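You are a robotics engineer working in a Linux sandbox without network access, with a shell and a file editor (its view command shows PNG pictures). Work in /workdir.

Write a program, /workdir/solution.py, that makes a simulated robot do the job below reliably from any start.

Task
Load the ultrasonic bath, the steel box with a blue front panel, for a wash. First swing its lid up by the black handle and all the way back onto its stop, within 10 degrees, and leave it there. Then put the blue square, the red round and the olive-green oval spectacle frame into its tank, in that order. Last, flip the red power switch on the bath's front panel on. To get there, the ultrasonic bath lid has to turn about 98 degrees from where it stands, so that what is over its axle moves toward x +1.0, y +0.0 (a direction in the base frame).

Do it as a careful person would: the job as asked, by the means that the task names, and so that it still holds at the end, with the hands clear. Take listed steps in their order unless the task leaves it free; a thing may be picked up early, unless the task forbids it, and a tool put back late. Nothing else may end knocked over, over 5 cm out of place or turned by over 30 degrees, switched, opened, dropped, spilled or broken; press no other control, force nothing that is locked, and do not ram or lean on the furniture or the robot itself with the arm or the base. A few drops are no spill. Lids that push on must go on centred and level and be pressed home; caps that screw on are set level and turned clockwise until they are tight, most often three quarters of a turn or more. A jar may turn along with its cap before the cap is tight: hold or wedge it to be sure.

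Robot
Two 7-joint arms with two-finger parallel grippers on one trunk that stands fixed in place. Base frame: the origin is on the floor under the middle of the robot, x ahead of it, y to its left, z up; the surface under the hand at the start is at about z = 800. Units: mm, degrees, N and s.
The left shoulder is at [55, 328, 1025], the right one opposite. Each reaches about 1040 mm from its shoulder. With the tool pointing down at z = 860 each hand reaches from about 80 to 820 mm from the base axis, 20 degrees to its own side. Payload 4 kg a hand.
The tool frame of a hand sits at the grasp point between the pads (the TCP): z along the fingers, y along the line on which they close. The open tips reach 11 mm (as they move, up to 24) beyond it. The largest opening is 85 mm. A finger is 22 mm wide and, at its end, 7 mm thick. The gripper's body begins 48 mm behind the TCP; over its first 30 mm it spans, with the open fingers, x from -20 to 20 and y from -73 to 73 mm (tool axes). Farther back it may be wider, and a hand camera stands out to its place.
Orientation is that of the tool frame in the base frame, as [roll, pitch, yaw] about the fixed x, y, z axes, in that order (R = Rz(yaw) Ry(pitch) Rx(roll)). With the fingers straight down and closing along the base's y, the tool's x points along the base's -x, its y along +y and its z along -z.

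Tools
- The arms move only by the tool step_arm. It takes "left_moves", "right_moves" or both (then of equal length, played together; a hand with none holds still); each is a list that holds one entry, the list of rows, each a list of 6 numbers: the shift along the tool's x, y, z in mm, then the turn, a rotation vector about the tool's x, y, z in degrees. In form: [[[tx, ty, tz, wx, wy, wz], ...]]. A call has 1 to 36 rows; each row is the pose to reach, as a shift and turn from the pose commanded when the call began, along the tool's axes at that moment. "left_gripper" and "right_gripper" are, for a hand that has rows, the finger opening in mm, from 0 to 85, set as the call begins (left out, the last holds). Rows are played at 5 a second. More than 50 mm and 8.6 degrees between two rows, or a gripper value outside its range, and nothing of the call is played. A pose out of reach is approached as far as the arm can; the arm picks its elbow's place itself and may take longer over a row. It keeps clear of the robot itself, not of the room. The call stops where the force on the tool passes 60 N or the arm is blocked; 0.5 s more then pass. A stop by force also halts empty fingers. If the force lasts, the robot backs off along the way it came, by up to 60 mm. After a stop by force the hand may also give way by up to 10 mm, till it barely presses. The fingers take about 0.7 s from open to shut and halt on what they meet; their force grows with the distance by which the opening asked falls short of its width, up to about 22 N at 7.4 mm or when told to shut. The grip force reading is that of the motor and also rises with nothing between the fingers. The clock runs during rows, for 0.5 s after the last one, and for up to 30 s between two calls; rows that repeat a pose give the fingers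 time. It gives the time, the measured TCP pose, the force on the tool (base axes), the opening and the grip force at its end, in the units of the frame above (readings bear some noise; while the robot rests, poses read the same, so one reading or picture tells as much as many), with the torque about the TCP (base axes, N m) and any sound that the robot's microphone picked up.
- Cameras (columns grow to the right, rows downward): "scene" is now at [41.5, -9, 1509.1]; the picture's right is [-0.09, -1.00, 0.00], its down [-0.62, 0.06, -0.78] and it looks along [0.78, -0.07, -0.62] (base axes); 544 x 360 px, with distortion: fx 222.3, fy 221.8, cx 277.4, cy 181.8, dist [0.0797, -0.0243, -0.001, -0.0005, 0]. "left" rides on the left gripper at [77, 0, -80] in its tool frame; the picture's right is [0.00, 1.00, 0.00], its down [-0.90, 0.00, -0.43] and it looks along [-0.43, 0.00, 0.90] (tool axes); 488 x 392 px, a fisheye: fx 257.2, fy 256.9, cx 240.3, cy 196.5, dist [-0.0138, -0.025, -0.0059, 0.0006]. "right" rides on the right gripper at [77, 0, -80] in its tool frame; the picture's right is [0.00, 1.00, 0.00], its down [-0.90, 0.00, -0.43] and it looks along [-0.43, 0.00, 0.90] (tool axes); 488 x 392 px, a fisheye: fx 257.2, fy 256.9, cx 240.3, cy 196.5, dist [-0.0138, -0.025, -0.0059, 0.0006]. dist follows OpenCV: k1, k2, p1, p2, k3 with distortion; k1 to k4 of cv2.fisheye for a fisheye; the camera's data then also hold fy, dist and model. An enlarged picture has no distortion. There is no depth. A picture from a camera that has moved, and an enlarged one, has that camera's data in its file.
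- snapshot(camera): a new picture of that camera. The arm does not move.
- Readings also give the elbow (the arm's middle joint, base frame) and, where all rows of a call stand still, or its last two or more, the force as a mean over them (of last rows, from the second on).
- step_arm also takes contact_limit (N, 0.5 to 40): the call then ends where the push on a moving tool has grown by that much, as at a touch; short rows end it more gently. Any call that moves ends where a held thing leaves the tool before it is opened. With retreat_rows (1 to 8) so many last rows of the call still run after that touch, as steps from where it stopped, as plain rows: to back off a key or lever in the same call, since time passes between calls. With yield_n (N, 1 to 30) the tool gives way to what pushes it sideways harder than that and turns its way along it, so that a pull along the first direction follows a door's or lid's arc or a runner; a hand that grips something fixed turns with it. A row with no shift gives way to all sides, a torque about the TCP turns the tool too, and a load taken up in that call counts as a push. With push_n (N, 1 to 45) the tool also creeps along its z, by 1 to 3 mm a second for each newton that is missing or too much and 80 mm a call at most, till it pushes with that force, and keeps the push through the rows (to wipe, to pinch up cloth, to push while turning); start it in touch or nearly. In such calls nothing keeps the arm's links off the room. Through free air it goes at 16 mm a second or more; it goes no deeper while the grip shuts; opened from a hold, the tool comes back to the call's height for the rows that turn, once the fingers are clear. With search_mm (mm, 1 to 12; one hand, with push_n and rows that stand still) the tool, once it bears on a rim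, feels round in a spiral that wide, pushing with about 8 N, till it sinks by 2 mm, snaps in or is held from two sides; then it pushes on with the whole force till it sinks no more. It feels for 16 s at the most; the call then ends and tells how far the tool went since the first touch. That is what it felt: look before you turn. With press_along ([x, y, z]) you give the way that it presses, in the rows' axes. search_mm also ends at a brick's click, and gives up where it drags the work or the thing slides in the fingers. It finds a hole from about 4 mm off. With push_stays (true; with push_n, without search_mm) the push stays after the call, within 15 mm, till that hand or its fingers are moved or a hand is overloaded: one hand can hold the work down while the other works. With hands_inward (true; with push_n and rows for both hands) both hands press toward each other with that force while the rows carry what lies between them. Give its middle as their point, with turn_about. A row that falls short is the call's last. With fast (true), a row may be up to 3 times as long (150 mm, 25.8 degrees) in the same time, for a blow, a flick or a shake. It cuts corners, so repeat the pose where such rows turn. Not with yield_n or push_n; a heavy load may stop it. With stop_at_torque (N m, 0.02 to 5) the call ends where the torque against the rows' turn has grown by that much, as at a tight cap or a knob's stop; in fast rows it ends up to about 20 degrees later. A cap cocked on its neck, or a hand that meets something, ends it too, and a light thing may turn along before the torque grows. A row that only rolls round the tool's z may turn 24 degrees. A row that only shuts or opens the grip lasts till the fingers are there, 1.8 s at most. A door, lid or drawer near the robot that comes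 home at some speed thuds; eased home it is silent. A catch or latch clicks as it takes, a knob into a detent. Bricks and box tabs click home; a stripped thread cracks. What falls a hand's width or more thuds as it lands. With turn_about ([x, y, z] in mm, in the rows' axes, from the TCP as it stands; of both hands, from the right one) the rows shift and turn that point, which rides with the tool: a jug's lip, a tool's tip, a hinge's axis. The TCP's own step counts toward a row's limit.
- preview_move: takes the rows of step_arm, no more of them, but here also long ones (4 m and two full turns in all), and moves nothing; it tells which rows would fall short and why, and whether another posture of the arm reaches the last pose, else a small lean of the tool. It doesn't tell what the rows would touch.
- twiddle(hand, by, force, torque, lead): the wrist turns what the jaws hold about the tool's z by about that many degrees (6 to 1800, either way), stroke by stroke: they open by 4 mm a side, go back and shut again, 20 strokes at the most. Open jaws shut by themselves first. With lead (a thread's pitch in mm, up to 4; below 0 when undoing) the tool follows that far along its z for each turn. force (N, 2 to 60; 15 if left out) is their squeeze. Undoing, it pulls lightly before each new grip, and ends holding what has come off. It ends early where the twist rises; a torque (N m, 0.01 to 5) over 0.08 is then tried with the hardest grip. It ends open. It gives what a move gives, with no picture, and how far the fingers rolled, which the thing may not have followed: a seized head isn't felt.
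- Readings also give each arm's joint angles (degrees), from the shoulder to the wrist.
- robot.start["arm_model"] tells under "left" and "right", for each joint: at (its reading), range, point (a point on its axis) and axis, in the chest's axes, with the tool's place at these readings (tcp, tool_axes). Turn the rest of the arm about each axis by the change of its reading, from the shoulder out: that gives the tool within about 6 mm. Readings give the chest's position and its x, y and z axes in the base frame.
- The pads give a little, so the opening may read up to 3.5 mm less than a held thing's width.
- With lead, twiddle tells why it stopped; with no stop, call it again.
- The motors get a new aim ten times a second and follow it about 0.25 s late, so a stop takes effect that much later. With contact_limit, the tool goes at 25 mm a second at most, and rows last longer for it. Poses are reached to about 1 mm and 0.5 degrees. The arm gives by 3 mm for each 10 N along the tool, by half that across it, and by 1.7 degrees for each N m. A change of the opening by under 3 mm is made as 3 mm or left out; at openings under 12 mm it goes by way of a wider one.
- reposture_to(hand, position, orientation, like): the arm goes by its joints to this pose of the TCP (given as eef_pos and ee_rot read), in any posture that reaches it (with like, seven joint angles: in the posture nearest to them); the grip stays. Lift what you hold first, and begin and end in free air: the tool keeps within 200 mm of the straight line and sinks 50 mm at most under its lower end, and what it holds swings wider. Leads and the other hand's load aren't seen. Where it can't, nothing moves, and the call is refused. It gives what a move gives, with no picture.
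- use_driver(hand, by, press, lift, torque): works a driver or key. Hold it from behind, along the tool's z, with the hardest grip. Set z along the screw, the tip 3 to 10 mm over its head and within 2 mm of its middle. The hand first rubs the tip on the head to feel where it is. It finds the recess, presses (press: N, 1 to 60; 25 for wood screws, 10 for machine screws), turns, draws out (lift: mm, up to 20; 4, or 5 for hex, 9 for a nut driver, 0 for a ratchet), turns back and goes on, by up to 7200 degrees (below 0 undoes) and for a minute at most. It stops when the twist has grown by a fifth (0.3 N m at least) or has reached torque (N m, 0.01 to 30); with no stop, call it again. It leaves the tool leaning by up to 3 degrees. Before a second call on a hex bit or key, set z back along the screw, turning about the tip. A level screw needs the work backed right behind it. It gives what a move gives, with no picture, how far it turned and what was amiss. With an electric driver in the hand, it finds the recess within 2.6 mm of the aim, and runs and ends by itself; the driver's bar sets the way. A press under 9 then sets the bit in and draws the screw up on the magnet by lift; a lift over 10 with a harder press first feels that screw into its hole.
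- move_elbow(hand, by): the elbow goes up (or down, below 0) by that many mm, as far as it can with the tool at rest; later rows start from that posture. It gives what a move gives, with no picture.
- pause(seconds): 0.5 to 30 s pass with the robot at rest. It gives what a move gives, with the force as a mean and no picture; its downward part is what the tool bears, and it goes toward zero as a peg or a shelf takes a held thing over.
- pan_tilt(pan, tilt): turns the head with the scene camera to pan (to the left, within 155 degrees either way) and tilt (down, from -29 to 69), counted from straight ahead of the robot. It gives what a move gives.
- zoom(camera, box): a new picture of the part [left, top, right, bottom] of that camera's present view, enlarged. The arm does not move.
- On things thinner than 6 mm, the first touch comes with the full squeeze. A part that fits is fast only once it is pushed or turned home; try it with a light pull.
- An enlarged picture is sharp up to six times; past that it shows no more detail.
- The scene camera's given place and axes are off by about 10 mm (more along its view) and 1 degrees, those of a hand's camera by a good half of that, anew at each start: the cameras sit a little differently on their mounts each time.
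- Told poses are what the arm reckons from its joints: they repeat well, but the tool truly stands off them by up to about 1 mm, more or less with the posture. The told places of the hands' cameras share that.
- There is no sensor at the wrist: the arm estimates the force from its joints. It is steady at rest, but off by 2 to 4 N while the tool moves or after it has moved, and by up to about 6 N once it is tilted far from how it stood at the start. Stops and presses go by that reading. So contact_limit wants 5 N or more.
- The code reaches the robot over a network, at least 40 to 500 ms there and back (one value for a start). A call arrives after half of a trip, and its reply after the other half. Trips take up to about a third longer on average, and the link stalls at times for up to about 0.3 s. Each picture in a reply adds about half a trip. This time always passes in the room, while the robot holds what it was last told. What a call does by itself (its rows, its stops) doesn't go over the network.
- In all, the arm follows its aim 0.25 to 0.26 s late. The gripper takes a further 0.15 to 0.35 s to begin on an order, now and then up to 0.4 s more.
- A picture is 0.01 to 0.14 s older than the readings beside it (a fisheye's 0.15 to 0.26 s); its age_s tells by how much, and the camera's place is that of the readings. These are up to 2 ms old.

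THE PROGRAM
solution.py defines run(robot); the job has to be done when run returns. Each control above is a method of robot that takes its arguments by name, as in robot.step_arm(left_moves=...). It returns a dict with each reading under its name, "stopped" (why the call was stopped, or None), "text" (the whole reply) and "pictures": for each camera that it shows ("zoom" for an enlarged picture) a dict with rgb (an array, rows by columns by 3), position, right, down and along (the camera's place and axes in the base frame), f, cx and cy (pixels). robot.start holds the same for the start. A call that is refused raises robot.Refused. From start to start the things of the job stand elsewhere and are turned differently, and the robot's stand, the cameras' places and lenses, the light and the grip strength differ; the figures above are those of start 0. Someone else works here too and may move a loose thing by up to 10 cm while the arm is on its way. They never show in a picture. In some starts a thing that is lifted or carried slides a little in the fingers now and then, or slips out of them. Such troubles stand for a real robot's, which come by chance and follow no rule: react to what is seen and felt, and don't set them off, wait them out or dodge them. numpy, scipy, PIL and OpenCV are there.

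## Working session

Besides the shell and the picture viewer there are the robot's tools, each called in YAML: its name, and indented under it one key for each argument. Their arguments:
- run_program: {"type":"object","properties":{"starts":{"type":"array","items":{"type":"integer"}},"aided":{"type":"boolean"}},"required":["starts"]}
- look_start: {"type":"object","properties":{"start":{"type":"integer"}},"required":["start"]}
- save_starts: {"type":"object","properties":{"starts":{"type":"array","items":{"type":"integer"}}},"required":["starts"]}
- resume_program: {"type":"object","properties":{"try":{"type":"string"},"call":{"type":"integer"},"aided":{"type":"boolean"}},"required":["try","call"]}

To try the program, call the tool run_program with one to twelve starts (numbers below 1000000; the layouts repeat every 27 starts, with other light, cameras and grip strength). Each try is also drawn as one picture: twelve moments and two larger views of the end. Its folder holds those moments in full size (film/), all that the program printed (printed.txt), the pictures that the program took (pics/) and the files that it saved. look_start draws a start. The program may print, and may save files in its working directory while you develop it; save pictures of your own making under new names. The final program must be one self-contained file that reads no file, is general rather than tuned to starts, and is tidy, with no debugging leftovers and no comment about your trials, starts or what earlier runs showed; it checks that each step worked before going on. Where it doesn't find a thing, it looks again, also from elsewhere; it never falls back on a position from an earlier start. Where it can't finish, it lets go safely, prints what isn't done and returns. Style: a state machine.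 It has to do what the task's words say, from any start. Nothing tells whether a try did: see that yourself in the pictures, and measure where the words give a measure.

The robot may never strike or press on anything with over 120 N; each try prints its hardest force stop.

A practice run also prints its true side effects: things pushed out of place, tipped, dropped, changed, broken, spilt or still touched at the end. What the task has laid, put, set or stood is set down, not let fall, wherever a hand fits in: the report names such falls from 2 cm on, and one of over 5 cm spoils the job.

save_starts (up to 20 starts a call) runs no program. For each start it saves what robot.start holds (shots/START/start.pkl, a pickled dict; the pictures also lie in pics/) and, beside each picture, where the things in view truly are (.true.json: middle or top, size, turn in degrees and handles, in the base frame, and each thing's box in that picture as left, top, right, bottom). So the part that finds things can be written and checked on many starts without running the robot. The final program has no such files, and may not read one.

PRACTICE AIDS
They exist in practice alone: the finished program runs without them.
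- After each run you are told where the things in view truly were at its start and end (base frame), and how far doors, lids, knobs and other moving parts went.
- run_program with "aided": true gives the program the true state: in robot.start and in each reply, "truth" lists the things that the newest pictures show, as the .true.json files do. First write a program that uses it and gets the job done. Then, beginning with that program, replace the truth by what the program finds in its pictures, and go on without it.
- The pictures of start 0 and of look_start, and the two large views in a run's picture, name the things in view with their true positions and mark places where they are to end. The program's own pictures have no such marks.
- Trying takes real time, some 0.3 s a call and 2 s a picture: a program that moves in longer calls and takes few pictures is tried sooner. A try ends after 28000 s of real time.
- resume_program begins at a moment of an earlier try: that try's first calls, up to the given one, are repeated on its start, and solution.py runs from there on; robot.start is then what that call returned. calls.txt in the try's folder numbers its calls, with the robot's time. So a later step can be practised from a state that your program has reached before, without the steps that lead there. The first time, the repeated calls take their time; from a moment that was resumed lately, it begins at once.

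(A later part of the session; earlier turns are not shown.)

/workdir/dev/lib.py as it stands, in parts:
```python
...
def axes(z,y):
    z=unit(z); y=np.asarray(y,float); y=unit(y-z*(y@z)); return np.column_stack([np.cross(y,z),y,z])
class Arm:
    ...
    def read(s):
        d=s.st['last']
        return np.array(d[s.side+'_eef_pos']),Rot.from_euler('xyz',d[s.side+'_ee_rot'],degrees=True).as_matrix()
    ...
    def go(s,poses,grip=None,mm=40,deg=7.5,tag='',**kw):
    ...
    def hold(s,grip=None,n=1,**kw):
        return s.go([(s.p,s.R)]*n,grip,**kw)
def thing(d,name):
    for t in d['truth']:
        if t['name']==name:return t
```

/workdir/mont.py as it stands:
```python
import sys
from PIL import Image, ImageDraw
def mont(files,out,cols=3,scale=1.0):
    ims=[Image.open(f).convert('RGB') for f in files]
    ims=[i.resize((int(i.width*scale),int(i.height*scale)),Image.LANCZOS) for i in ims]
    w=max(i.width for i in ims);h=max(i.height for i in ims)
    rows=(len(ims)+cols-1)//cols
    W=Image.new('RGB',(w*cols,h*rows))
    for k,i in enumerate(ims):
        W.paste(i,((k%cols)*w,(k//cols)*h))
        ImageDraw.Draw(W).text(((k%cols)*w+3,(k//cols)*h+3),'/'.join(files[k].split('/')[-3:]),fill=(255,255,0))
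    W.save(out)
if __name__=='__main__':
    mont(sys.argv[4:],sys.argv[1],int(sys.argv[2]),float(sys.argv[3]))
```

run_program:
  starts: [0]
  aided: true

```text
start 0: the program ran to its end; ended at 34 s after 23 calls; force stops 0; side effects: none; picture: runs/005_start0/film.png
truly, at the start (base frame, mm): ultrasonic bath lid middle [663.0, -100.0, 985.0], turned to -0.0 degrees (shut 0.0, open 98.0); square spectacle frame middle [585.0, 230.0, 825.0], turned -90.0 degrees; round spectacle frame middle [645.0, 230.0, 827.0], turned -90.0 degrees; oval spectacle frame middle [706.0, 230.0, 824.0], turned -90.0 degrees; ultrasonic bath power switch middle [526.0, 35.0, 845.0], turned to -0.0 degrees (shut 0.0, open 20.0); ultrasonic bath start button middle [528.0, -220.0, 856.0], slid to -0.0 (shut 0.0, open 4.0); measuring jug middle [639.0, -420.0, 872.0], turned -90.0 degrees; right temple middle [591.0, 226.0, 830.0], turned to 0.0 degrees (shut 0.0, open 90.0); left temple middle [600.0, 233.0, 830.0], turned to 8.0 degrees (shut 8.0, open 90.0); blow-off stand air button middle [635.0, 400.0, 846.0], slid to -0.0 (shut 0.0, open 4.0); unwashed dish middle [619.0, 230.0, 811.0], turned -90.0 degrees; right temple middle [651.0, 226.0, 830.0], turned to 0.0 degrees (shut 0.0, open 90.0); left temple middle [660.0, 233.0, 830.0], turned to 8.0 degrees (shut 8.0, open 90.0); ultrasonic bath timer middle [523.0, -38.0, 847.0], turned to 0.0 degrees (shut 0.0, open 90.0)
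truly, at the end (base frame, mm): ultrasonic bath lid middle [756.0, -100.0, 1116.0], turned to 73.6 degrees (shut 0.0, open 98.0); square spectacle frame middle [585.0, 230.0, 825.0], turned -90.0 degrees; ultrasonic tank middle [665.0, -100.0, 934.0], turned -90.0 degrees; round spectacle frame middle [645.0, 230.0, 827.0], turned -90.0 degrees; oval spectacle frame middle [706.0, 230.0, 824.0], turned -90.0 degrees; ultrasonic bath power switch middle [526.0, 35.0, 845.0], turned to -0.0 degrees (shut 0.0, open 20.0); spray bottle trigger middle [865.0, 267.0, 1025.0], turned to -0.0 degrees (shut 0.0, open 20.0); spray bottle middle [865.0, 230.0, 935.0], turned -90.0 degrees; right temple middle [711.0, 226.0, 829.0], turned to -0.0 degrees (shut 0.0, open 90.0); right temple middle [651.0, 226.0, 830.0], turned to 0.0 degrees (shut 0.0, open 90.0); left temple middle [721.0, 233.0, 829.0], turned to 8.0 degrees (shut 8.0, open 90.0); left temple middle [660.0, 233.0, 830.0], turned to 8.0 degrees (shut 8.0, open 90.0); left temple middle [600.0, 233.0, 830.0], turned to 8.0 degrees (shut 8.0, open 90.0); right temple middle [591.0, 226.0, 830.0], turned to 0.0 degrees (shut 0.0, open 90.0); ultrasonic bath timer middle [523.0, -38.0, 847.0], turned to 0.0 degrees (shut 0.0, open 90.0)
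truly, parts that move: ultrasonic bath lid turns from 0 (shut) to 98 (open) degrees: -0 at the start, -0 to 73.6 on the way, 73.6 at the end; ultrasonic bath power switch turns from 0 (shut) to 20 (open) degrees: -0 at the start, -0 to -0 on the way, -0 at the end; ultrasonic bath start button slides from 0 (shut) to 4 (open) mm: -0 at the start, -0 to -0 on the way, -0 at the end; right temple turns from 0 (shut) to 90 (open) degrees: 0 at the start, 0 to 0 on the way, 0 at the end; left temple turns from 8 (shut) to 90 (open) degrees: 8 at the start, 8 to 8 on the way, 8 at the end; blow-off stand air button slides from 0 (shut) to 4 (open) mm: -0 at the start, -0 to -0 on the way, -0 at the end; right temple turns from 0 (shut) to 90 (open) degrees: 0 at the start, 0 to 0 on the way, 0 at the end; left temple turns from 8 (shut) to 90 (open) degrees: 8 at the start, 8 to 8 on the way, 8 at the end
 t 11.1 pos [ 550.3 -100.6 1072.3] err [-0.6 -0.6 -0.9] 0.7 F [-2.0, -1.7, -2.8] w 10.0 21.6 q [-105.  -20. -123.   96.   -4.   40.   67.] None []
   now 9.7
th20 right t 12.5 pos [ 565.6 -100.7 1112.7] err [-1.8 -0.7 -0.8] 0.7 F [-3.2, -1.2, -1.5] w 10.0 21.6 q [-108.  -20. -123.   88.   -6.   48.   70.] None []
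   now 19.6
th30 right t 13.8 pos [ 589.4 -100.7 1151.2] err [-1.4 -0.7  0.8] 0.8 F [-3.7, -1.8, -0.9] w 10.0 22.4 q [-113.  -22. -124.   78.   -8.   55.   73.] None []
   now 29.9
th40 right t 15.2 pos [ 618.7 -100.9 1183.3] err [-1.4 -0.9  0.7] 0.9 F [-3.4, -2.6, 0.2] w 10.0 21.2 q [-120.  -25. -126.   68.  -12.   62.   77.] None []
   now 39.9
th50 right t 16.6 pos [ 653.7 -101.1 1209.8] err [-0.9 -1.1  0.6] 0.8 F [-1.8, -1.9, -0.7] w 10.0 21.7 q [-129.  -29. -130.   56.  -16.   70.   78.] None []
   now 50.0
th60 right t 17.9 pos [ 692.4 -101.  1229.5] err [-0.9 -1.   0.1] 0.8 F [-1.7, -2.2, 0.3] w 10.0 22.1 q [-138.  -34. -132.   41.  -21.   78.   80.] None []
   now 59.9
th50 right t 19.3 pos [ 654.3 -101.1 1208.7] err [-0.3 -1.1 -0.5] 0.7 F [-1.0, -3.5, 1.1] w 10.0 21.7 q [-128.  -29. -128.   57.  -17.   69.   79.] None []
   now 50.0
th40 right t 20.7 pos [ 620.1 -100.9 1181.5] err [-0.  -0.9 -1.1] 0.7 F [0.6, -4.5, -0.1] w 10.0 21.9 q [-120.  -24. -127.   69.  -12.   61.   76.] None []
   now 40.0
th50 right t 22.0 pos [ 653.6 -100.7 1207.5] err [-1.  -0.7 -1.7] 0.9 F [-1.4, -4.3, -0.2] w 10.0 21.8 q [-129.  -29. -129.   56.  -16.   70.   79.] None []
   now 49.7
th60 right t 23.4 pos [ 692.6 -101.  1227.8] err [-0.7 -1.  -1.6] 0.9 F [-0.5, -4.6, 0.4] w 10.0 22.0 q [-138.  -35. -131.   41.  -21.   78.   80.] None []
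   now 59.8
th65 right t 24.8 pos [ 713.  -101.  1235.5] err [-0.7 -1.  -1.4] 1.0 F [-1.5, -4.3, -0.7] w 10.0 21.2 q [-143.  -38. -132.   32.  -24.   83.   79.] None []
   now 64.7
th70 right t 26.2 pos [ 733.8 -101.1 1241.4] err [-1.  -1.1 -1.2] 1.0 F [-0.7, -4.0, 0.4] w 10.0 22.0 q [-149.  -43. -134.   20.  -27.   89.   77.] None []
   now 69.7
th74 right t 27.6 pos [ 750.7 -101.2 1244.6] err [-1.2 -1.2 -1.3] 0.7 F [1.3, -2.8, 0.8] w 10.0 21.0 q [-157.  -48. -138.    3.  -29.   96.   74.] None []
   now 73.6
loose right t 30.4 pos [ 751.5 -100.4 1244.6] err [-0.4 -0.4 -1.3] 0.2 F [2.3, -1.1, -1.5] w 20.4 0.0 q [-157.  -48. -138.    3.  -29.   96.   74.] None []
   now 73.6
look left t 34.0 pos [ 698.7   90.6 1226.1] err [-0.7  0.6  0.9] 0.1 F [0.2, -1.8, -0.7] w 85.2 0.1 q [-159.  -40. -132.   85. -119.   95.  -68.] None []
```

```bash
cd /workdir; python3 mont.py /tmp/m.png 3 1.2 runs/005_start0/pics/0[1-9]*.png runs/005_start0/pics/002*.png;
```

```text
(no output)
```

View /tmp/m.png

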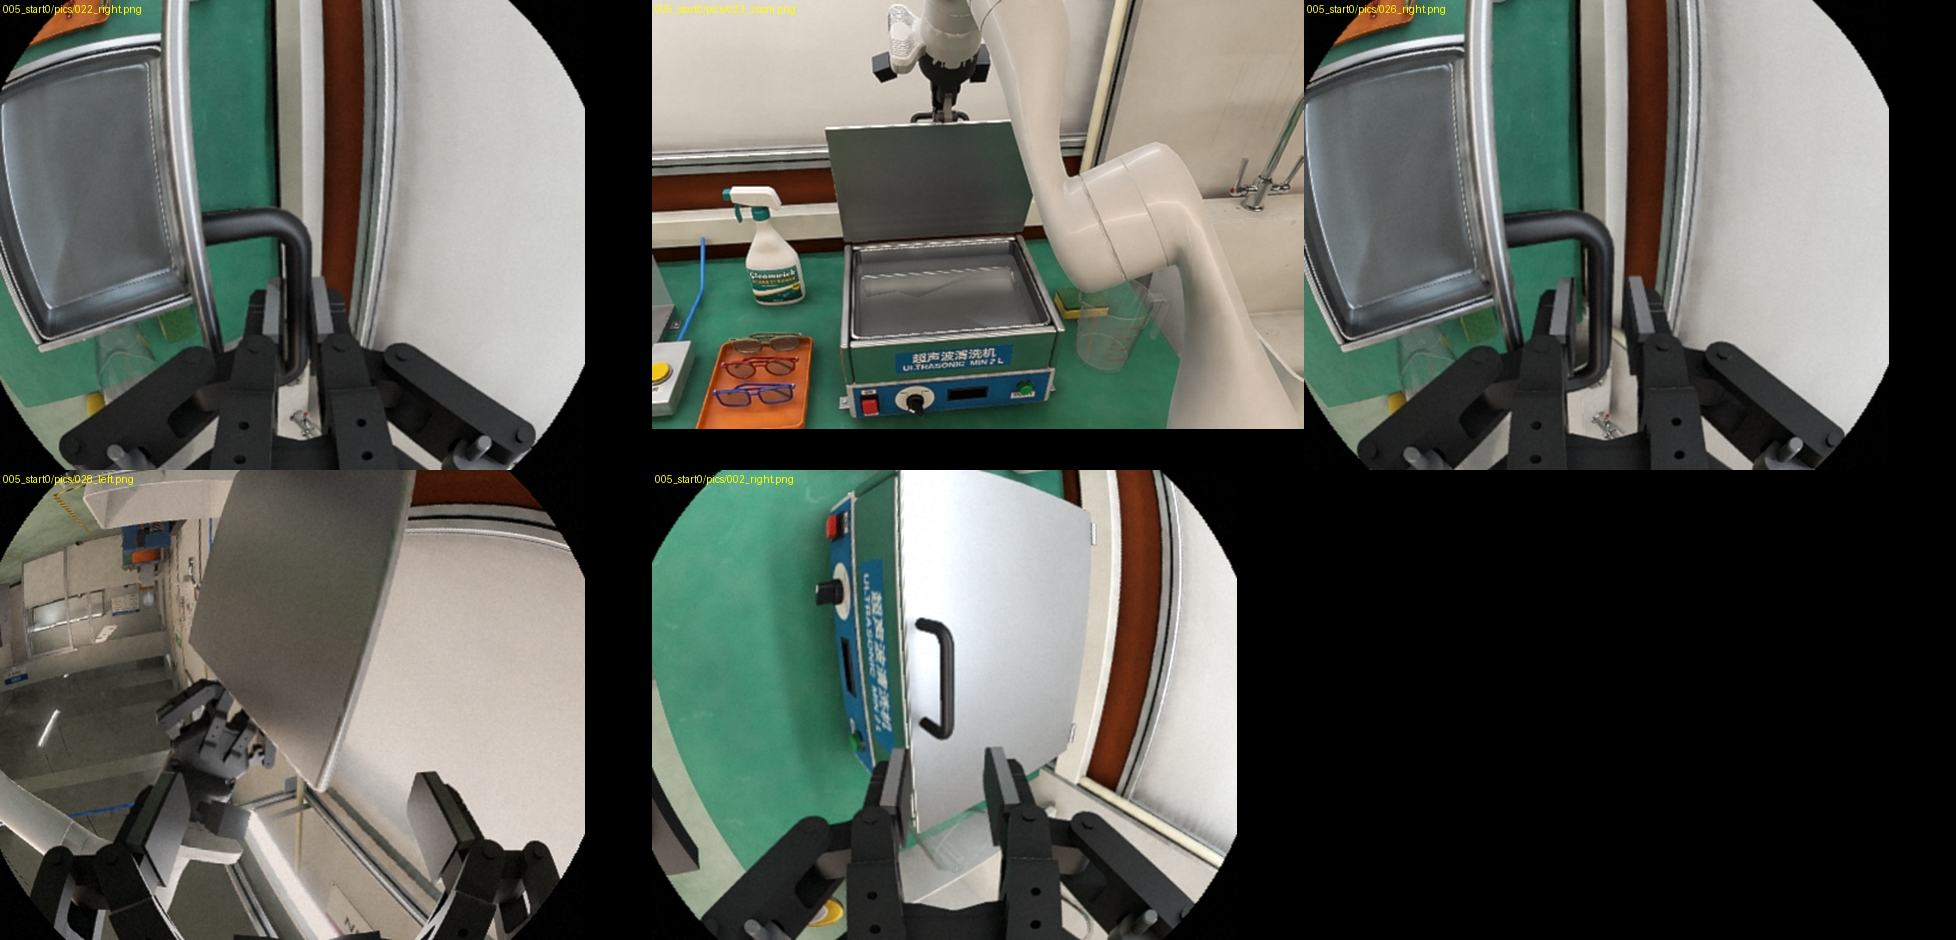

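```bash
cd /workdir; cat > dev/e1.py <<'E'
def run(robot):
    import io,contextlib
    st={'last':robot.start}
    R_=Arm(robot,'right',st);L_=Arm(robot,'left',st)
    lid=thing(robot.start,'ultrasonic bath lid')
    H=np.array(lid['handles'][0]);P=np.array(lid['pivot'])
    def ori(a):
        a=np.radians(a)
        return axes([np.cos(a),0,-np.sin(a)],[np.sin(a),0,np.cos(a)])
    Q=ori(55);z=Q[:,2]
    hp=lambda th:P+Rot.from_euler('y',th,degrees=True).apply(H-P)
    now=lambda: thing(st['last'],'ultrasonic bath lid')['now']
    res=[]
    with contextlib.redirect_stdout(io.StringIO()):
        R_.go([(H-110*z,Q)],grip=32,tag='pre')
        R_.go([(H-15*z,Q)],tag='in',contact_limit=10)
        last=0
        for th in [20,30,40,50,60,65]:
            R_.hold(grip=0,n=3,tag='grip')
            R_.go([(hp(t)-15*z,Q) for t in np.linspace(last,th,5)[1:]],tag=f'th{th}',mm=25)
            last=th
            a=now()
            R_.hold(grip=20,n=8,tag='loose')
            res.append((th,a,now()))
    R_.hold(grip=0,n=3,tag='grip')
    for ps in [50,45,40,37,34,31,28,25]:
        Q=ori(ps);z=Q[:,2]
        d=R_.go([(hp(65)-15*z,Q)]*3,tag=f'phi{65-ps}')
        res.append(('phi',65-ps,now(),d['right_force'],d['right_grip_width'],d['right_ft_torque']))
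        if np.linalg.norm(d['right_force'])>15:break
    robot.snapshot(camera='right')
    d=robot.snapshot(camera='scene')
    print(thing(d,'ultrasonic tank'))
    print(res)
E
cat dev/lib.py dev/e1.py > solution.py
```

```text
(no output)
```

run_program:
  starts: [1,5,10]
  aided: true

```text
start 1: the program ran to its end; ended at 55 s after 31 calls; force stops 0; side effects: sonic lid is still touched; picture: runs/006_start1/film.png
truly, at the start (base frame, mm): ultrasonic bath lid middle [663.0, -150.0, 985.0], turned to -0.0 degrees (shut 0.0, open 98.0); square spectacle frame middle [431.0, 219.0, 825.0], turned -90.0 degrees; round spectacle frame middle [491.0, 219.0, 827.0], turned -90.0 degrees; oval spectacle frame middle [552.0, 219.0, 824.0], turned -90.0 degrees; ultrasonic bath power switch middle [526.0, -15.0, 845.0], turned to -0.0 degrees (shut 0.0, open 20.0); measuring jug middle [485.0, -431.0, 872.0], turned -90.0 degrees; ultrasonic bath start button middle [528.0, -270.0, 856.0], slid to -0.0 (shut 0.0, open 4.0); left temple middle [446.0, 222.0, 830.0], turned to 8.0 degrees (shut 8.0, open 90.0); right temple middle [437.0, 215.0, 830.0], turned to 0.0 degrees (shut 0.0, open 90.0); right temple middle [497.0, 215.0, 830.0], turned to 0.0 degrees (shut 0.0, open 90.0); left temple middle [506.0, 222.0, 830.0], turned to 8.0 degrees (shut 8.0, open 90.0); unwashed dish middle [465.0, 219.0, 811.0], turned -90.0 degrees; right temple middle [557.0, 215.0, 829.0], turned to -0.0 degrees (shut 0.0, open 90.0); left temple middle [567.0, 222.0, 829.0], turned to 8.0 degrees (shut 8.0, open 90.0); blow-off stand air button middle [635.0, 350.0, 846.0], slid to -0.0 (shut 0.0, open 4.0); ultrasonic bath timer middle [523.0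, -88.0, 847.0], turned to 0.0 degrees (shut 0.0, open 90.0)
truly, at the end (base frame, mm): ultrasonic bath lid middle [731.0, -150.0, 1105.0], turned to 61.8 degrees (shut 0.0, open 98.0); square spectacle frame middle [431.0, 219.0, 825.0], turned -90.0 degrees; ultrasonic tank middle [665.0, -150.0, 934.0], turned -90.0 degrees; round spectacle frame middle [491.0, 219.0, 827.0], turned -90.0 degrees; oval spectacle frame middle [552.0, 219.0, 824.0], turned -90.0 degrees; ultrasonic bath power switch middle [526.0, -15.0, 845.0], turned to -0.0 degrees (shut 0.0, open 20.0); left temple middle [446.0, 222.0, 830.0], turned to 8.0 degrees (shut 8.0, open 90.0); right temple middle [437.0, 215.0, 830.0], turned to 0.0 degrees (shut 0.0, open 90.0); right temple middle [497.0, 215.0, 830.0], turned to 0.0 degrees (shut 0.0, open 90.0); left temple middle [506.0, 222.0, 830.0], turned to 8.0 degrees (shut 8.0, open 90.0); unwashed dish middle [465.0, 219.0, 811.0], turned -90.0 degrees; right temple middle [557.0, 215.0, 829.0], turned to -0.0 degrees (shut 0.0, open 90.0); left temple middle [567.0, 222.0, 829.0], turned to 8.0 degrees (shut 8.0, open 90.0); blow-off stand air button middle [635.0, 350.0, 846.0], slid to -0.0 (shut 0.0, open 4.0); ultrasonic bath timer middle [523.0, -88.0, 847.0], turned to 0.0 degrees (shut 0.0, open 90.0); ultrasonic bath start button middle [528.0, -270.0, 856.0], slid to -0.0 (shut 0.0, open 4.0)
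truly, parts that move: ultrasonic bath lid turns from 0 (shut) to 98 (open) degrees: -0 at the start, -0 to 64.9 on the way, 61.8 at the end; ultrasonic bath power switch turns from 0 (shut) to 20 (open) degrees: -0 at the start, -0 to -0 on the way, -0 at the end; ultrasonic bath start button slides from 0 (shut) to 4 (open) mm: -0 at the start, -0 to -0 on the way, -0 at the end; left temple turns from 8 (shut) to 90 (open) degrees: 8 at the start, 8 to 8 on the way, 8 at the end; right temple turns from 0 (shut) to 90 (open) degrees: 0 at the start, 0 to 0 on the way, 0 at the end; right temple turns from 0 (shut) to 90 (open) degrees: 0 at the start, 0 to 0 on the way, 0 at the end; left temple turns from 8 (shut) to 90 (open) degrees: 8 at the start, 8 to 8 on the way, 8 at the end; right temple turns from 0 (shut) to 90 (open) degrees: -0 at the start, -0 to -0 on the way, -0 at the end
grip right t 45.3 pos [ 712.1 -150.1 1237.7] err [-0.5 -0.1 -0.9] 0.6 F [-0.4, -1.5, 2.7] w 10.0 37.0 q [ 34.  31.  33.  41. -11.  76.  79.] None []
phi15 right t 46.5 pos [ 711.2 -149.8 1236.9] err [-0.4  0.2 -0.9] 0.7 F [0.3, -1.4, 2.9] w 10.0 36.7 q [39. 27. 34. 52. -7. 66. 77.] None []
phi20 right t 47.6 pos [ 710.6 -150.2 1235.8] err [ 0.  -0.2 -1.1] 0.7 F [0.1, -1.8, 3.4] w 10.0 37.1 q [43. 24. 36. 62. -3. 55. 75.] None []
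phi25 right t 48.8 pos [ 709.7 -150.  1234.7] err [-0.   0.  -1.2] 0.7 F [0.4, -1.4, 3.5] w 10.0 36.9 q [48. 21. 38. 70.  1. 45. 72.] None []
phi28 right t 50.0 pos [ 709.4 -149.9 1234.5] err [ 0.2  0.1 -0.8] 0.6 F [0.1, -2.9, 5.0] w 10.0 36.5 q [50. 20. 40. 74.  4. 39. 69.] None []
phi31 right t 51.2 pos [ 707.9 -149.9 1233.5] err [-0.9  0.1 -1.2] 1.1 F [-1.2, -1.8, 4.2] w 10.0 37.0 q [53. 18. 41. 78.  7. 35. 66.] None []
phi34 right t 52.4 pos [ 704.2 -149.9 1232.3] err [-4.1  0.1 -1.7] 2.8 F [-4.7, -4.7, 4.4] w 10.0 36.8 q [54. 18. 42. 80.  9. 33. 65.] None []
phi37 right t 53.6 pos [ 699.8 -149.7 1230.5] err [-8.1  0.3 -2.8] 4.4 F [-8.0, -5.3, 4.2] w 10.0 36.9 q [57. 17. 44. 83. 11. 30. 62.] None []
phi40 right t 54.7 pos [ 695.4 -150.  1228.9] err [-12.2   0.   -3.7] 6.0 F [-10.9, -7.1, 4.2] w 10.0 36.6 q [59. 16. 46. 86. 14. 27. 59.] None []
{'name': 'ultrasonic tank', 'centre': [665.0, -150.0, 934.0], 'size': [308.0, 228.0, 88.0], 'yaw': -90.0, 'tilt': 0, 'foot_top_z': [890.0, 978.0]}
[(20, 19.6, 18.7), (30, 29.3, 27.9), (40, 39.6, 38.4), (50, 49.9, 48.7), (60, 59.8, 59.8), (65, 64.9, 64.9), ('phi', 15, 64.9, [0.3, -1.4, 2.9], 10.0, [-0.01, 0.29, 0.14]), ('phi', 20, 64.9, [0.1, -1.8, 3.4], 10.0, [0.04, 0.37, 0.09]), ('phi', 25, 64.9, [0.4, -1.4, 3.5], 10.0, [0.11, 0.57, 0.29]), ('phi', 28, 64.9, [0.1, -2.9, 5.0], 10.0, [0.38, 0.59, 0.21]), ('phi', 31, 64.6, [-1.2, -1.8, 4.2], 10.0, [0.07, 0.83, -0.06]), ('phi', 34, 63.8, [-4.7, -4.7, 4.4], 10.0, [0.46, 1.74, 1.18]), ('phi', 37, 62.8, [-8.0, -5.3, 4.2], 10.0, [0.56, 2.87, 0.88]), ('phi', 40, 61.8, [-10.9, -7.1, 4.2], 10.0, [0.11, 3.72, -0.06])]

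start 5: the program ran to its end; ended at 62 s after 31 calls; force stops 0; side effects: sonic lid is still touched; picture: runs/006_start5/film.png
truly, at the start (base frame, mm): ultrasonic bath lid middle [613.0, -200.0, 985.0], turned to -0.0 degrees (shut 0.0, open 98.0); square spectacle frame middle [381.0, 229.0, 825.0], turned -90.0 degrees; round spectacle frame middle [441.0, 229.0, 827.0], turned -90.0 degrees; oval spectacle frame middle [501.0, 229.0, 824.0], turned -90.0 degrees; ultrasonic bath power switch middle [476.0, -65.0, 845.0], turned to -0.0 degrees (shut 0.0, open 20.0); measuring jug middle [435.0, -422.0, 872.0], turned -90.0 degrees; ultrasonic bath start button middle [478.0, -320.0, 856.0], slid to -0.0 (shut 0.0, open 4.0); left temple middle [396.0, 232.0, 830.0], turned to 8.0 degrees (shut 8.0, open 90.0); right temple middle [387.0, 225.0, 830.0], turned to 0.0 degrees (shut 0.0, open 90.0); right temple middle [447.0, 225.0, 830.0], turned to 0.0 degrees (shut 0.0, open 90.0); left temple middle [456.0, 232.0, 830.0], turned to 8.0 degrees (shut 8.0, open 90.0); unwashed dish middle [415.0, 229.0, 811.0], turned -90.0 degrees; right temple middle [506.0, 225.0, 829.0], turned to 0.0 degrees (shut 0.0, open 90.0); left temple middle [516.0, 232.0, 829.0], turned to 8.0 degrees (shut 8.0, open 90.0); blow-off stand air button middle [585.0, 300.0, 846.0], slid to -0.0 (shut 0.0, open 4.0); ultrasonic bath timer middle [473.0, -138.0, 847.0], turned to 0.0 degrees (shut 0.0, open 90.0)
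truly, at the end (base frame, mm): ultrasonic bath lid middle [681.0, -200.0, 1105.0], turned to 61.7 degrees (shut 0.0, open 98.0); square spectacle frame middle [381.0, 229.0, 825.0], turned -90.0 degrees; ultrasonic tank middle [615.0, -200.0, 934.0], turned -90.0 degrees; round spectacle frame middle [441.0, 229.0, 827.0], turned -90.0 degrees; oval spectacle frame middle [501.0, 229.0, 824.0], turned -90.0 degrees; ultrasonic bath power switch middle [476.0, -65.0, 845.0], turned to -0.0 degrees (shut 0.0, open 20.0); left temple middle [396.0, 232.0, 830.0], turned to 8.0 degrees (shut 8.0, open 90.0); right temple middle [387.0, 225.0, 830.0], turned to 0.0 degrees (shut 0.0, open 90.0); right temple middle [447.0, 225.0, 830.0], turned to 0.0 degrees (shut 0.0, open 90.0); left temple middle [456.0, 232.0, 830.0], turned to 8.0 degrees (shut 8.0, open 90.0); unwashed dish middle [415.0, 229.0, 811.0], turned -90.0 degrees; right temple middle [506.0, 225.0, 829.0], turned to 0.0 degrees (shut 0.0, open 90.0); left temple middle [516.0, 232.0, 829.0], turned to 8.0 degrees (shut 8.0, open 90.0); blow-off stand air button middle [585.0, 300.0, 846.0], slid to -0.0 (shut 0.0, open 4.0); ultrasonic bath timer middle [473.0, -138.0, 847.0], turned to 0.0 degrees (shut 0.0, open 90.0); ultrasonic bath start button middle [478.0, -320.0, 856.0], slid to -0.0 (shut 0.0, open 4.0)
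truly, parts that move: ultrasonic bath lid turns from 0 (shut) to 98 (open) degrees: -0 at the start, -0 to 65.3 on the way, 61.7 at the end; ultrasonic bath power switch turns from 0 (shut) to 20 (open) degrees: -0 at the start, -0 to -0 on the way, -0 at the end; ultrasonic bath start button slides from 0 (shut) to 4 (open) mm: -0 at the start, -0 to -0 on the way, -0 at the end; left temple turns from 8 (shut) to 90 (open) degrees: 8 at the start, 8 to 8 on the way, 8 at the end; right temple turns from 0 (shut) to 90 (open) degrees: 0 at the start, 0 to 0 on the way, 0 at the end; right temple turns from 0 (shut) to 90 (open) degrees: 0 at the start, 0 to 0 on the way, 0 at the end; left temple turns from 8 (shut) to 90 (open) degrees: 8 at the start, 8 to 8 on the way, 8 at the end; right temple turns from 0 (shut) to 90 (open) degrees: 0 at the start, 0 to 0 on the way, 0 at the end
grip right t 49.4 pos [ 662.5 -199.8 1238.1] err [-0.1  0.2 -0.5] 0.6 F [-2.5, 1.9, -1.8] w 9.9 26.9 q [31. 20. 24. 59. -2. 69. 79.] None []
phi15 right t 50.8 pos [ 661.9 -199.6 1237.4] err [ 0.3  0.4 -0.4] 0.6 F [-1.1, 2.1, -0.9] w 9.9 26.5 q [35. 16. 25. 67.  2. 60. 76.] None []
phi20 right t 52.3 pos [ 661.2 -199.8 1236.5] err [ 0.6  0.2 -0.4] 0.7 F [-0.8, 2.2, -1.6] w 9.9 26.8 q [38. 13. 26. 75.  7. 50. 72.] None []
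phi25 right t 53.6 pos [ 660.1 -199.9 1235.6] err [ 0.4  0.1 -0.3] 0.7 F [-2.1, 1.7, -2.6] w 9.9 26.6 q [41. 10. 27. 81. 12. 42. 67.] None []
phi28 right t 55.0 pos [ 660.  -199.7 1234.9] err [ 0.8  0.3 -0.4] 0.6 F [-1.9, 3.3, -1.3] w 9.9 26.8 q [43.  9. 28. 86. 17. 37. 63.] None []
phi31 right t 56.4 pos [ 658.6 -199.9 1234. ] err [-0.2  0.1 -0.7] 0.7 F [-3.9, 3.9, -0.5] w 9.9 26.9 q [45.  8. 29. 89. 23. 32. 57.] None []
phi34 right t 57.8 pos [ 654.4 -199.9 1232.7] err [-3.9  0.1 -1.3] 2.2 F [-7.0, 3.6, -0.8] w 9.9 27.0 q [47.  6. 30. 92. 26. 30. 54.] None []
phi37 right t 59.1 pos [ 649.6 -199.6 1230.5] err [-8.3  0.4 -2.8] 3.6 F [-13.5, -2.0, 2.8] w 9.9 27.0 q [49.  6. 30. 94. 31. 28. 49.] None []
phi40 right t 60.6 pos [ 644.  -200.  1228.7] err [-13.6   0.   -3.9] 4.6 F [-23.7, 16.3, -22.6] w 9.2 27.2 q [47.  4. 26. 98. 42. 26. 38.] None []
{'name': 'ultrasonic tank', 'centre': [615.0, -200.0, 934.0], 'size': [308.0, 228.0, 88.0], 'yaw': -90.0, 'tilt': 0, 'foot_top_z': [890.0, 978.0]}
[(20, 19.5, 18.1), (30, 29.7, 28.3), (40, 39.9, 38.7), (50, 50.1, 48.9), (60, 60.2, 60.2), (65, 65.1, 65.3), ('phi', 15, 65.2, [-1.1, 2.1, -0.9], 9.9, [-0.1, -0.13, -0.59]), ('phi', 20, 65.2, [-0.8, 2.2, -1.6], 9.9, [-0.22, -0.21, -0.45]), ('phi', 25, 65.2, [-2.1, 1.7, -2.6], 9.9, [-0.11, -0.38, -0.16]), ('phi', 28, 65.2, [-1.9, 3.3, -1.3], 9.9, [-0.26, -0.39, -0.52]), ('phi', 31, 65.1, [-3.9, 3.9, -0.5], 9.9, [-0.32, -0.07, -0.76]), ('phi', 34, 64.1, [-7.0, 3.6, -0.8], 9.9, [-0.39, 0.58, -1.17]), ('phi', 37, 62.9, [-13.5, -2.0, 2.8], 9.9, [-0.21, 1.42, -1.2]), ('phi', 40, 61.7, [-23.7, 16.3, -22.6], 9.2, [0.23, 6.99, 2.79])]

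start 10: the program ran to its end; ended at 61 s after 31 calls; force stops 0; side effects: sonic lid is still touched; picture: runs/006_start10/film.png
truly, at the start (base frame, mm): ultrasonic bath lid middle [613.0, -50.0, 985.0], turned to -0.0 degrees (shut 0.0, open 98.0); square spectacle frame middle [545.0, 280.0, 825.0], turned -90.0 degrees; round spectacle frame middle [605.0, 280.0, 827.0], turned -90.0 degrees; oval spectacle frame middle [666.0, 280.0, 824.0], turned -90.0 degrees; ultrasonic bath power switch middle [476.0, 85.0, 845.0], turned to -0.0 degrees (shut 0.0, open 20.0); ultrasonic bath start button middle [478.0, -170.0, 856.0], slid to -0.0 (shut 0.0, open 4.0); measuring jug middle [599.0, -370.0, 872.0], turned -90.0 degrees; right temple middle [551.0, 276.0, 830.0], turned to 0.0 degrees (shut 0.0, open 90.0); left temple middle [560.0, 283.0, 830.0], turned to 8.0 degrees (shut 8.0, open 90.0); blow-off stand air button middle [585.0, 450.0, 846.0], slid to -0.0 (shut 0.0, open 4.0); right temple middle [611.0, 276.0, 830.0], turned to 0.0 degrees (shut 0.0, open 90.0); unwashed dish middle [579.0, 280.0, 811.0], turned -90.0 degrees; left temple middle [620.0, 283.0, 830.0], turned to 8.0 degrees (shut 8.0, open 90.0); right temple middle [671.0, 276.0, 829.0], turned to -0.0 degrees (shut 0.0, open 90.0); left temple middle [681.0, 283.0, 829.0], turned to 8.0 degrees (shut 8.0, open 90.0); ultrasonic bath timer middle [473.0, 12.0, 847.0], turned to 0.0 degrees (shut 0.0, open 90.0)
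truly, at the end (base frame, mm): ultrasonic bath lid middle [681.0, -50.0, 1105.0], turned to 61.8 degrees (shut 0.0, open 98.0); square spectacle frame middle [545.0, 280.0, 825.0], turned -90.0 degrees; ultrasonic tank middle [615.0, -50.0, 934.0], turned -90.0 degrees; round spectacle frame middle [605.0, 280.0, 827.0], turned -90.0 degrees; oval spectacle frame middle [666.0, 280.0, 824.0], turned -90.0 degrees; ultrasonic bath power switch middle [476.0, 85.0, 845.0], turned to -0.0 degrees (shut 0.0, open 20.0); right temple middle [551.0, 276.0, 830.0], turned to 0.0 degrees (shut 0.0, open 90.0); left temple middle [560.0, 283.0, 830.0], turned to 8.0 degrees (shut 8.0, open 90.0); blow-off stand air button middle [585.0, 450.0, 846.0], slid to -0.0 (shut 0.0, open 4.0); right temple middle [611.0, 276.0, 830.0], turned to 0.0 degrees (shut 0.0, open 90.0); unwashed dish middle [579.0, 280.0, 811.0], turned -90.0 degrees; left temple middle [620.0, 283.0, 830.0], turned to 8.0 degrees (shut 8.0, open 90.0); ultrasonic bath timer middle [473.0, 12.0, 847.0], turned to 0.0 degrees (shut 0.0, open 90.0); ultrasonic bath start button middle [478.0, -170.0, 856.0], slid to -0.0 (shut 0.0, open 4.0); right temple middle [671.0, 276.0, 829.0], turned to -0.0 degrees (shut 0.0, open 90.0); left temple middle [681.0, 283.0, 829.0], turned to 8.0 degrees (shut 8.0, open 90.0)
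truly, parts that move: ultrasonic bath lid turns from 0 (shut) to 98 (open) degrees: -0 at the start, -0 to 65.3 on the way, 61.8 at the end; ultrasonic bath power switch turns from 0 (shut) to 20 (open) degrees: -0 at the start, -0 to -0 on the way, -0 at the end; ultrasonic bath start button slides from 0 (shut) to 4 (open) mm: -0 at the start, -0 to -0 on the way, -0 at the end; right temple turns from 0 (shut) to 90 (open) degrees: 0 at the start, 0 to 0 on the way, 0 at the end; left temple turns from 8 (shut) to 90 (open) degrees: 8 at the start, 8 to 8 on the way, 8 at the end; blow-off stand air button slides from 0 (shut) to 4 (open) mm: -0 at the start, -0 to -0 on the way, -0 at the end; right temple turns from 0 (shut) to 90 (open) degrees: 0 at the start, 0 to 0 on the way, 0 at the end; left temple turns from 8 (shut) to 90 (open) degrees: 8 at the start, 8 to 8 on the way, 8 at the end
grip right t 49.0 pos [ 663.1  -50.  1238.4] err [ 0.5  0.  -0.2] 0.5 F [-0.6, 0.6, 0.2] w 10.1 37.0 q [45. 31. 29. 41. -2. 79. 66.] None []
phi15 right t 50.4 pos [ 661.6  -50.2 1237.3] err [ 0.  -0.2 -0.5] 0.6 F [-0.4, 0.1, 1.2] w 10.1 37.0 q [50. 27. 31. 51.  3. 69. 63.] None []
phi20 right t 51.7 pos [ 660.6  -49.7 1236.4] err [ 0.   0.3 -0.5] 0.7 F [-1.5, 0.7, -0.5] w 10.1 36.4 q [55. 24. 33. 60.  8. 59. 59.] None []
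phi25 right t 53.0 pos [ 659.9  -49.8 1235.2] err [ 0.2  0.2 -0.7] 0.8 F [-1.6, 0.6, 1.9] w 10.1 36.9 q [60. 22. 36. 68. 14. 51. 54.] None []
phi28 right t 54.4 pos [ 659.4  -49.9 1234.7] err [ 0.2  0.1 -0.6] 0.8 F [-0.5, -1.2, 2.3] w 10.1 36.8 q [63. 21. 38. 72. 18. 46. 50.] None []
phi31 right t 55.7 pos [ 658.5  -49.8 1234.1] err [-0.3  0.2 -0.6] 0.9 F [-2.1, 0.5, 1.0] w 10.1 36.5 q [66. 20. 40. 76. 22. 42. 46.] None []
phi34 right t 57.1 pos [ 654.4  -49.9 1232.3] err [-3.9  0.1 -1.7] 2.4 F [-6.2, -0.1, 0.4] w 10.1 36.8 q [68. 20. 42. 78. 25. 40. 43.] None []
phi37 right t 58.4 pos [ 649.9  -49.8 1230.8] err [-8.   0.2 -2.5] 4.2 F [-11.0, -0.2, 1.5] w 9.7 36.4 q [70. 19. 43. 81. 28. 38. 40.] None []
phi40 right t 59.8 pos [ 644.9  -50.  1228.5] err [-12.7   0.   -4.1] 5.9 F [-14.1, -3.0, 4.0] w 9.7 37.2 q [73. 18. 45. 83. 31. 36. 36.] None []
{'name': 'ultrasonic tank', 'centre': [615.0, -50.0, 934.0], 'size': [308.0, 228.0, 88.0], 'yaw': -90.0, 'tilt': 0, 'foot_top_z': [890.0, 978.0]}
[(20, 19.6, 18.2), (30, 29.7, 28.4), (40, 39.8, 38.5), (50, 50.0, 48.8), (60, 60.0, 60.0), (65, 65.1, 65.2), ('phi', 15, 65.1, [-0.4, 0.1, 1.2], 10.1, [0.32, 0.05, -0.3]), ('phi', 20, 65.1, [-1.5, 0.7, -0.5], 10.1, [0.18, -0.05, -0.45]), ('phi', 25, 65.1, [-1.6, 0.6, 1.9], 10.1, [0.18, 0.29, -0.52]), ('phi', 28, 65.1, [-0.5, -1.2, 2.3], 10.1, [0.42, 0.17, -0.11]), ('phi', 31, 65.0, [-2.1, 0.5, 1.0], 10.1, [0.38, -0.02, -0.35]), ('phi', 34, 64.1, [-6.2, -0.1, 0.4], 10.1, [0.33, 1.36, -0.47]), ('phi', 37, 63.0, [-11.0, -0.2, 1.5], 9.7, [0.3, 1.95, -0.65]), ('phi', 40, 61.8, [-14.1, -3.0, 4.0], 9.7, [0.33, 3.3, -0.81])]
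```

```bash
cd /workdir; cat > dev/cam.py <<'E'
import numpy as np, json, cv2
def load(base):
    d=json.load(open(base+'.json')); d={k:(np.array(v) if isinstance(v,list) else v) for k,v in d.items()}
    d['rgb']=cv2.imread(base+'.png')[:,:,::-1].copy(); return d
def project(c,P):
    P=np.atleast_2d(P)-c['position']; X=P@np.column_stack([c['right'],c['down'],c['along']])
    m=c.get('model'); fy=c.get('fy',c['f'])
    if m=='fisheye':
        r=np.hypot(X[:,0],X[:,1]); t=np.arctan2(r,X[:,2]); k=c['dist']
        s=t*(1+k[0]*t**2+k[1]*t**4+k[2]*t**6+k[3]*t**8)/np.maximum(r,1e-9); x,y=X[:,0]*s,X[:,1]*s
    else:
        x,y=X[:,0]/X[:,2],X[:,1]/X[:,2]
        if m=='radial':
            k1,k2,p1,p2,k3=c['dist']; r2=x*x+y*y; g=1+k1*r2+k2*r2**2+k3*r2**3
            x,y=x*g+2*p1*x*y+p2*(r2+2*x*x),y*g+p1*(r2+2*y*y)+2*p2*x*y
    return np.column_stack([c['f']*x+c['cx'],fy*y+c['cy']])
def rays(c,uv):
    uv=np.atleast_2d(np.array(uv,float)); m=c.get('model'); fy=c.get('fy',c['f'])
    x,y=(uv[:,0]-c['cx'])/c['f'],(uv[:,1]-c['cy'])/fy
    if m=='fisheye':
        rd=np.hypot(x,y);t=rd.copy();k=c['dist']
        for _ in range(20): t=rd/(1+k[0]*t**2+k[1]*t**4+k[2]*t**6+k[3]*t**8)
        s=np.sin(t)/np.maximum(rd,1e-9); X=np.column_stack([x*s,y*s,np.cos(t)])
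    else:
        if m=='radial':
            p=cv2.undistortPoints(np.column_stack([x,y])[:,None],np.eye(3),np.array(c['dist']))[:,0];x,y=p[:,0],p[:,1]
        X=np.column_stack([x,y,np.ones_like(x)]);X/=np.linalg.norm(X,axis=1)[:,None]
    return X@np.array([c['right'],c['down'],c['along']])
def hit(c,uv,axis,val):
    r=rays(c,uv); return c['position']+r*((val-c['position'][axis])/r[:,axis])[:,None]
def ortho(c,o,ex,ey,w,h,res):
    a,b=np.meshgrid((np.arange(w)-w/2)*res,(np.arange(h)-h/2)*res)
    P=np.array(o)+a.reshape(-1,1)*np.array(ex)+b.reshape(-1,1)*np.array(ey)
    uv=project(c,P).reshape(h,w,2).astype(np.float32)
    return cv2.remap(c['rgb'],uv[...,0],uv[...,1],cv2.INTER_CUBIC)
def grid(im,res,step=20):
    im=im.copy();h,w=im.shape[:2]
    for k in range(-40,41):
        x=int(round(w/2+k*step/res));y=int(round(h/2+k*step/res))
        if 0<=x<w: im[::3,x]=(255,255,0) if k else (255,0,0);cv2.putText(im,str(k*step),(x+1,10),0,0.33,(255,0,255),1)
        if 0<=y<h: im[y,::3]=(255,255,0) if k else (255,0,0);cv2.putText(im,str(k*step),(0,y-1),0,0.33,(255,0,255),1)
    return im
def save(f,im): cv2.imwrite(f,im[:,:,::-1])
E
cat > dev/e1.py <<'E'
def run(robot):
    import io,contextlib
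    st={'last':robot.start}
    R_=Arm(robot,'right',st);L_=Arm(robot,'left',st)
    robot.pan_tilt(pan=0,tilt=10)
    c=robot.snapshot(camera='scene')['pictures']['scene']
    p=c['position']+c['along']*520+c['down']*110
    out=[]
    box=[c['cx']-75,c['cy']-75,c['cx']+75,c['cy']+75]
    with contextlib.redirect_stdout(io.StringIO()):
      p=np.array([560,0,1150.])
      robot.pan_tilt(pan=0,tilt=25)
      c=robot.snapshot(camera='scene')['pictures']['scene']
      p=c['position']+c['along']*520+c['down']*90
      for y,g in [(c['right'],85),(c['right'],45),(c['right'],10),(c['along'],10)]:
        Q=axes(c['down'],-y)
        R_.go([(p,Q)],grip=g); R_.hold(n=3)
        d=robot.zoom(camera='scene',box=[float(b) for b in box])
        out.append((R_.read(),d['pictures']['zoom']))
    pickle.dump(out,open('hand.pkl','wb'))
E
cat dev/lib.py dev/e1.py > solution.py
```

```text
(no output)
```

run_program:
  starts: [0]

```text
start 0: the program ran to its end; ended at 15 s after 16 calls; force stops 0; side effects: none; picture: runs/007_start0/film.png
truly, at the start (base frame, mm): ultrasonic bath lid middle [663.0, -100.0, 985.0], turned to -0.0 degrees (shut 0.0, open 98.0); square spectacle frame middle [585.0, 230.0, 825.0], turned -90.0 degrees; round spectacle frame middle [645.0, 230.0, 827.0], turned -90.0 degrees; oval spectacle frame middle [706.0, 230.0, 824.0], turned -90.0 degrees; ultrasonic bath power switch middle [526.0, 35.0, 845.0], turned to -0.0 degrees (shut 0.0, open 20.0); ultrasonic bath start button middle [528.0, -220.0, 856.0], slid to -0.0 (shut 0.0, open 4.0); measuring jug middle [639.0, -420.0, 872.0], turned -90.0 degrees; right temple middle [591.0, 226.0, 830.0], turned to 0.0 degrees (shut 0.0, open 90.0); left temple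 middle [600.0, 233.0, 830.0], turned to 8.0 degrees (shut 8.0, open 90.0); blow-off stand air button middle [635.0, 400.0, 846.0], slid to -0.0 (shut 0.0, open 4.0); unwashed dish middle [619.0, 230.0, 811.0], turned -90.0 degrees; right temple middle [651.0, 226.0, 830.0], turned to 0.0 degrees (shut 0.0, open 90.0); left temple middle [660.0, 233.0, 830.0], turned to 8.0 degrees (shut 8.0, open 90.0); ultrasonic bath timer middle [523.0, -38.0, 847.0], turned to 0.0 degrees (shut 0.0, open 90.0)
truly, at the end (base frame, mm): ultrasonic bath lid middle [663.0, -100.0, 985.0], turned to -0.0 degrees (shut 0.0, open 98.0); square spectacle frame middle [585.0, 230.0, 825.0], turned -90.0 degrees; round spectacle frame middle [645.0, 230.0, 827.0], turned -90.0 degrees; oval spectacle frame middle [706.0, 230.0, 824.0], turned -90.0 degrees; ultrasonic bath power switch middle [526.0, 35.0, 845.0], turned to -0.0 degrees (shut 0.0, open 20.0); ultrasonic bath start button middle [528.0, -220.0, 856.0], slid to -0.0 (shut 0.0, open 4.0); ultrasonic bath timer middle [523.0, -38.0, 847.0], turned to 0.0 degrees (shut 0.0, open 90.0); right temple middle [591.0, 226.0, 830.0], turned to 0.0 degrees (shut 0.0, open 90.0); left temple middle [600.0, 233.0, 830.0], turned to 8.0 degrees (shut 8.0, open 90.0); blow-off stand air button middle [635.0, 400.0, 846.0], slid to -0.0 (shut 0.0, open 4.0); unwashed dish middle [619.0, 230.0, 811.0], turned -90.0 degrees; right temple middle [651.0, 226.0, 830.0], turned to 0.0 degrees (shut 0.0, open 90.0); left temple middle [660.0, 233.0, 830.0], turned to 8.0 degrees (shut 8.0, open 90.0)
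truly, parts that move: ultrasonic bath lid turns from 0 (shut) to 98 (open) degrees: -0 at the start, -0 to -0 on the way, -0 at the end; ultrasonic bath power switch turns from 0 (shut) to 20 (open) degrees: -0 at the start, -0 to -0 on the way, -0 at the end; ultrasonic bath start button slides from 0 (shut) to 4 (open) mm: -0 at the start, -0 to -0 on the way, -0 at the end; right temple turns from 0 (shut) to 90 (open) degrees: 0 at the start, 0 to 0 on the way, 0 at the end; left temple turns from 8 (shut) to 90 (open) degrees: 8 at the start, 8 to 8 on the way, 8 at the end; blow-off stand air button slides from 0 (shut) to 4 (open) mm: -0 at the start, -0 to -0 on the way, -0 at the end; right temple turns from 0 (shut) to 90 (open) degrees: 0 at the start, 0 to 0 on the way, 0 at the end; left temple turns from 8 (shut) to 90 (open) degrees: 8 at the start, 8 to 8 on the way, 8 at the end
```

```bash
cd /workdir; ls runs/007_start0; python3 - <<'E'
import sys;sys.path.insert(0,'dev')
from cam import *
import pickle,glob
out=pickle.load(open(glob.glob('runs/007_start0/**/hand.pkl',recursive=True)[0],'rb'))
ims=[]
for k,((p,R),c) in enumerate(out):
    ex=R[:,1] if k<3 else R[:,0]
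    ims.append(grid(ortho(c,p-100*R[:,2],ex,R[:,2],480,600,0.5),0.5))
save('/tmp/m.png',np.hstack(ims))
E
```

```text
calls.txt
film
film.png
hand.pkl
pics
printed.txt
solution.py
```

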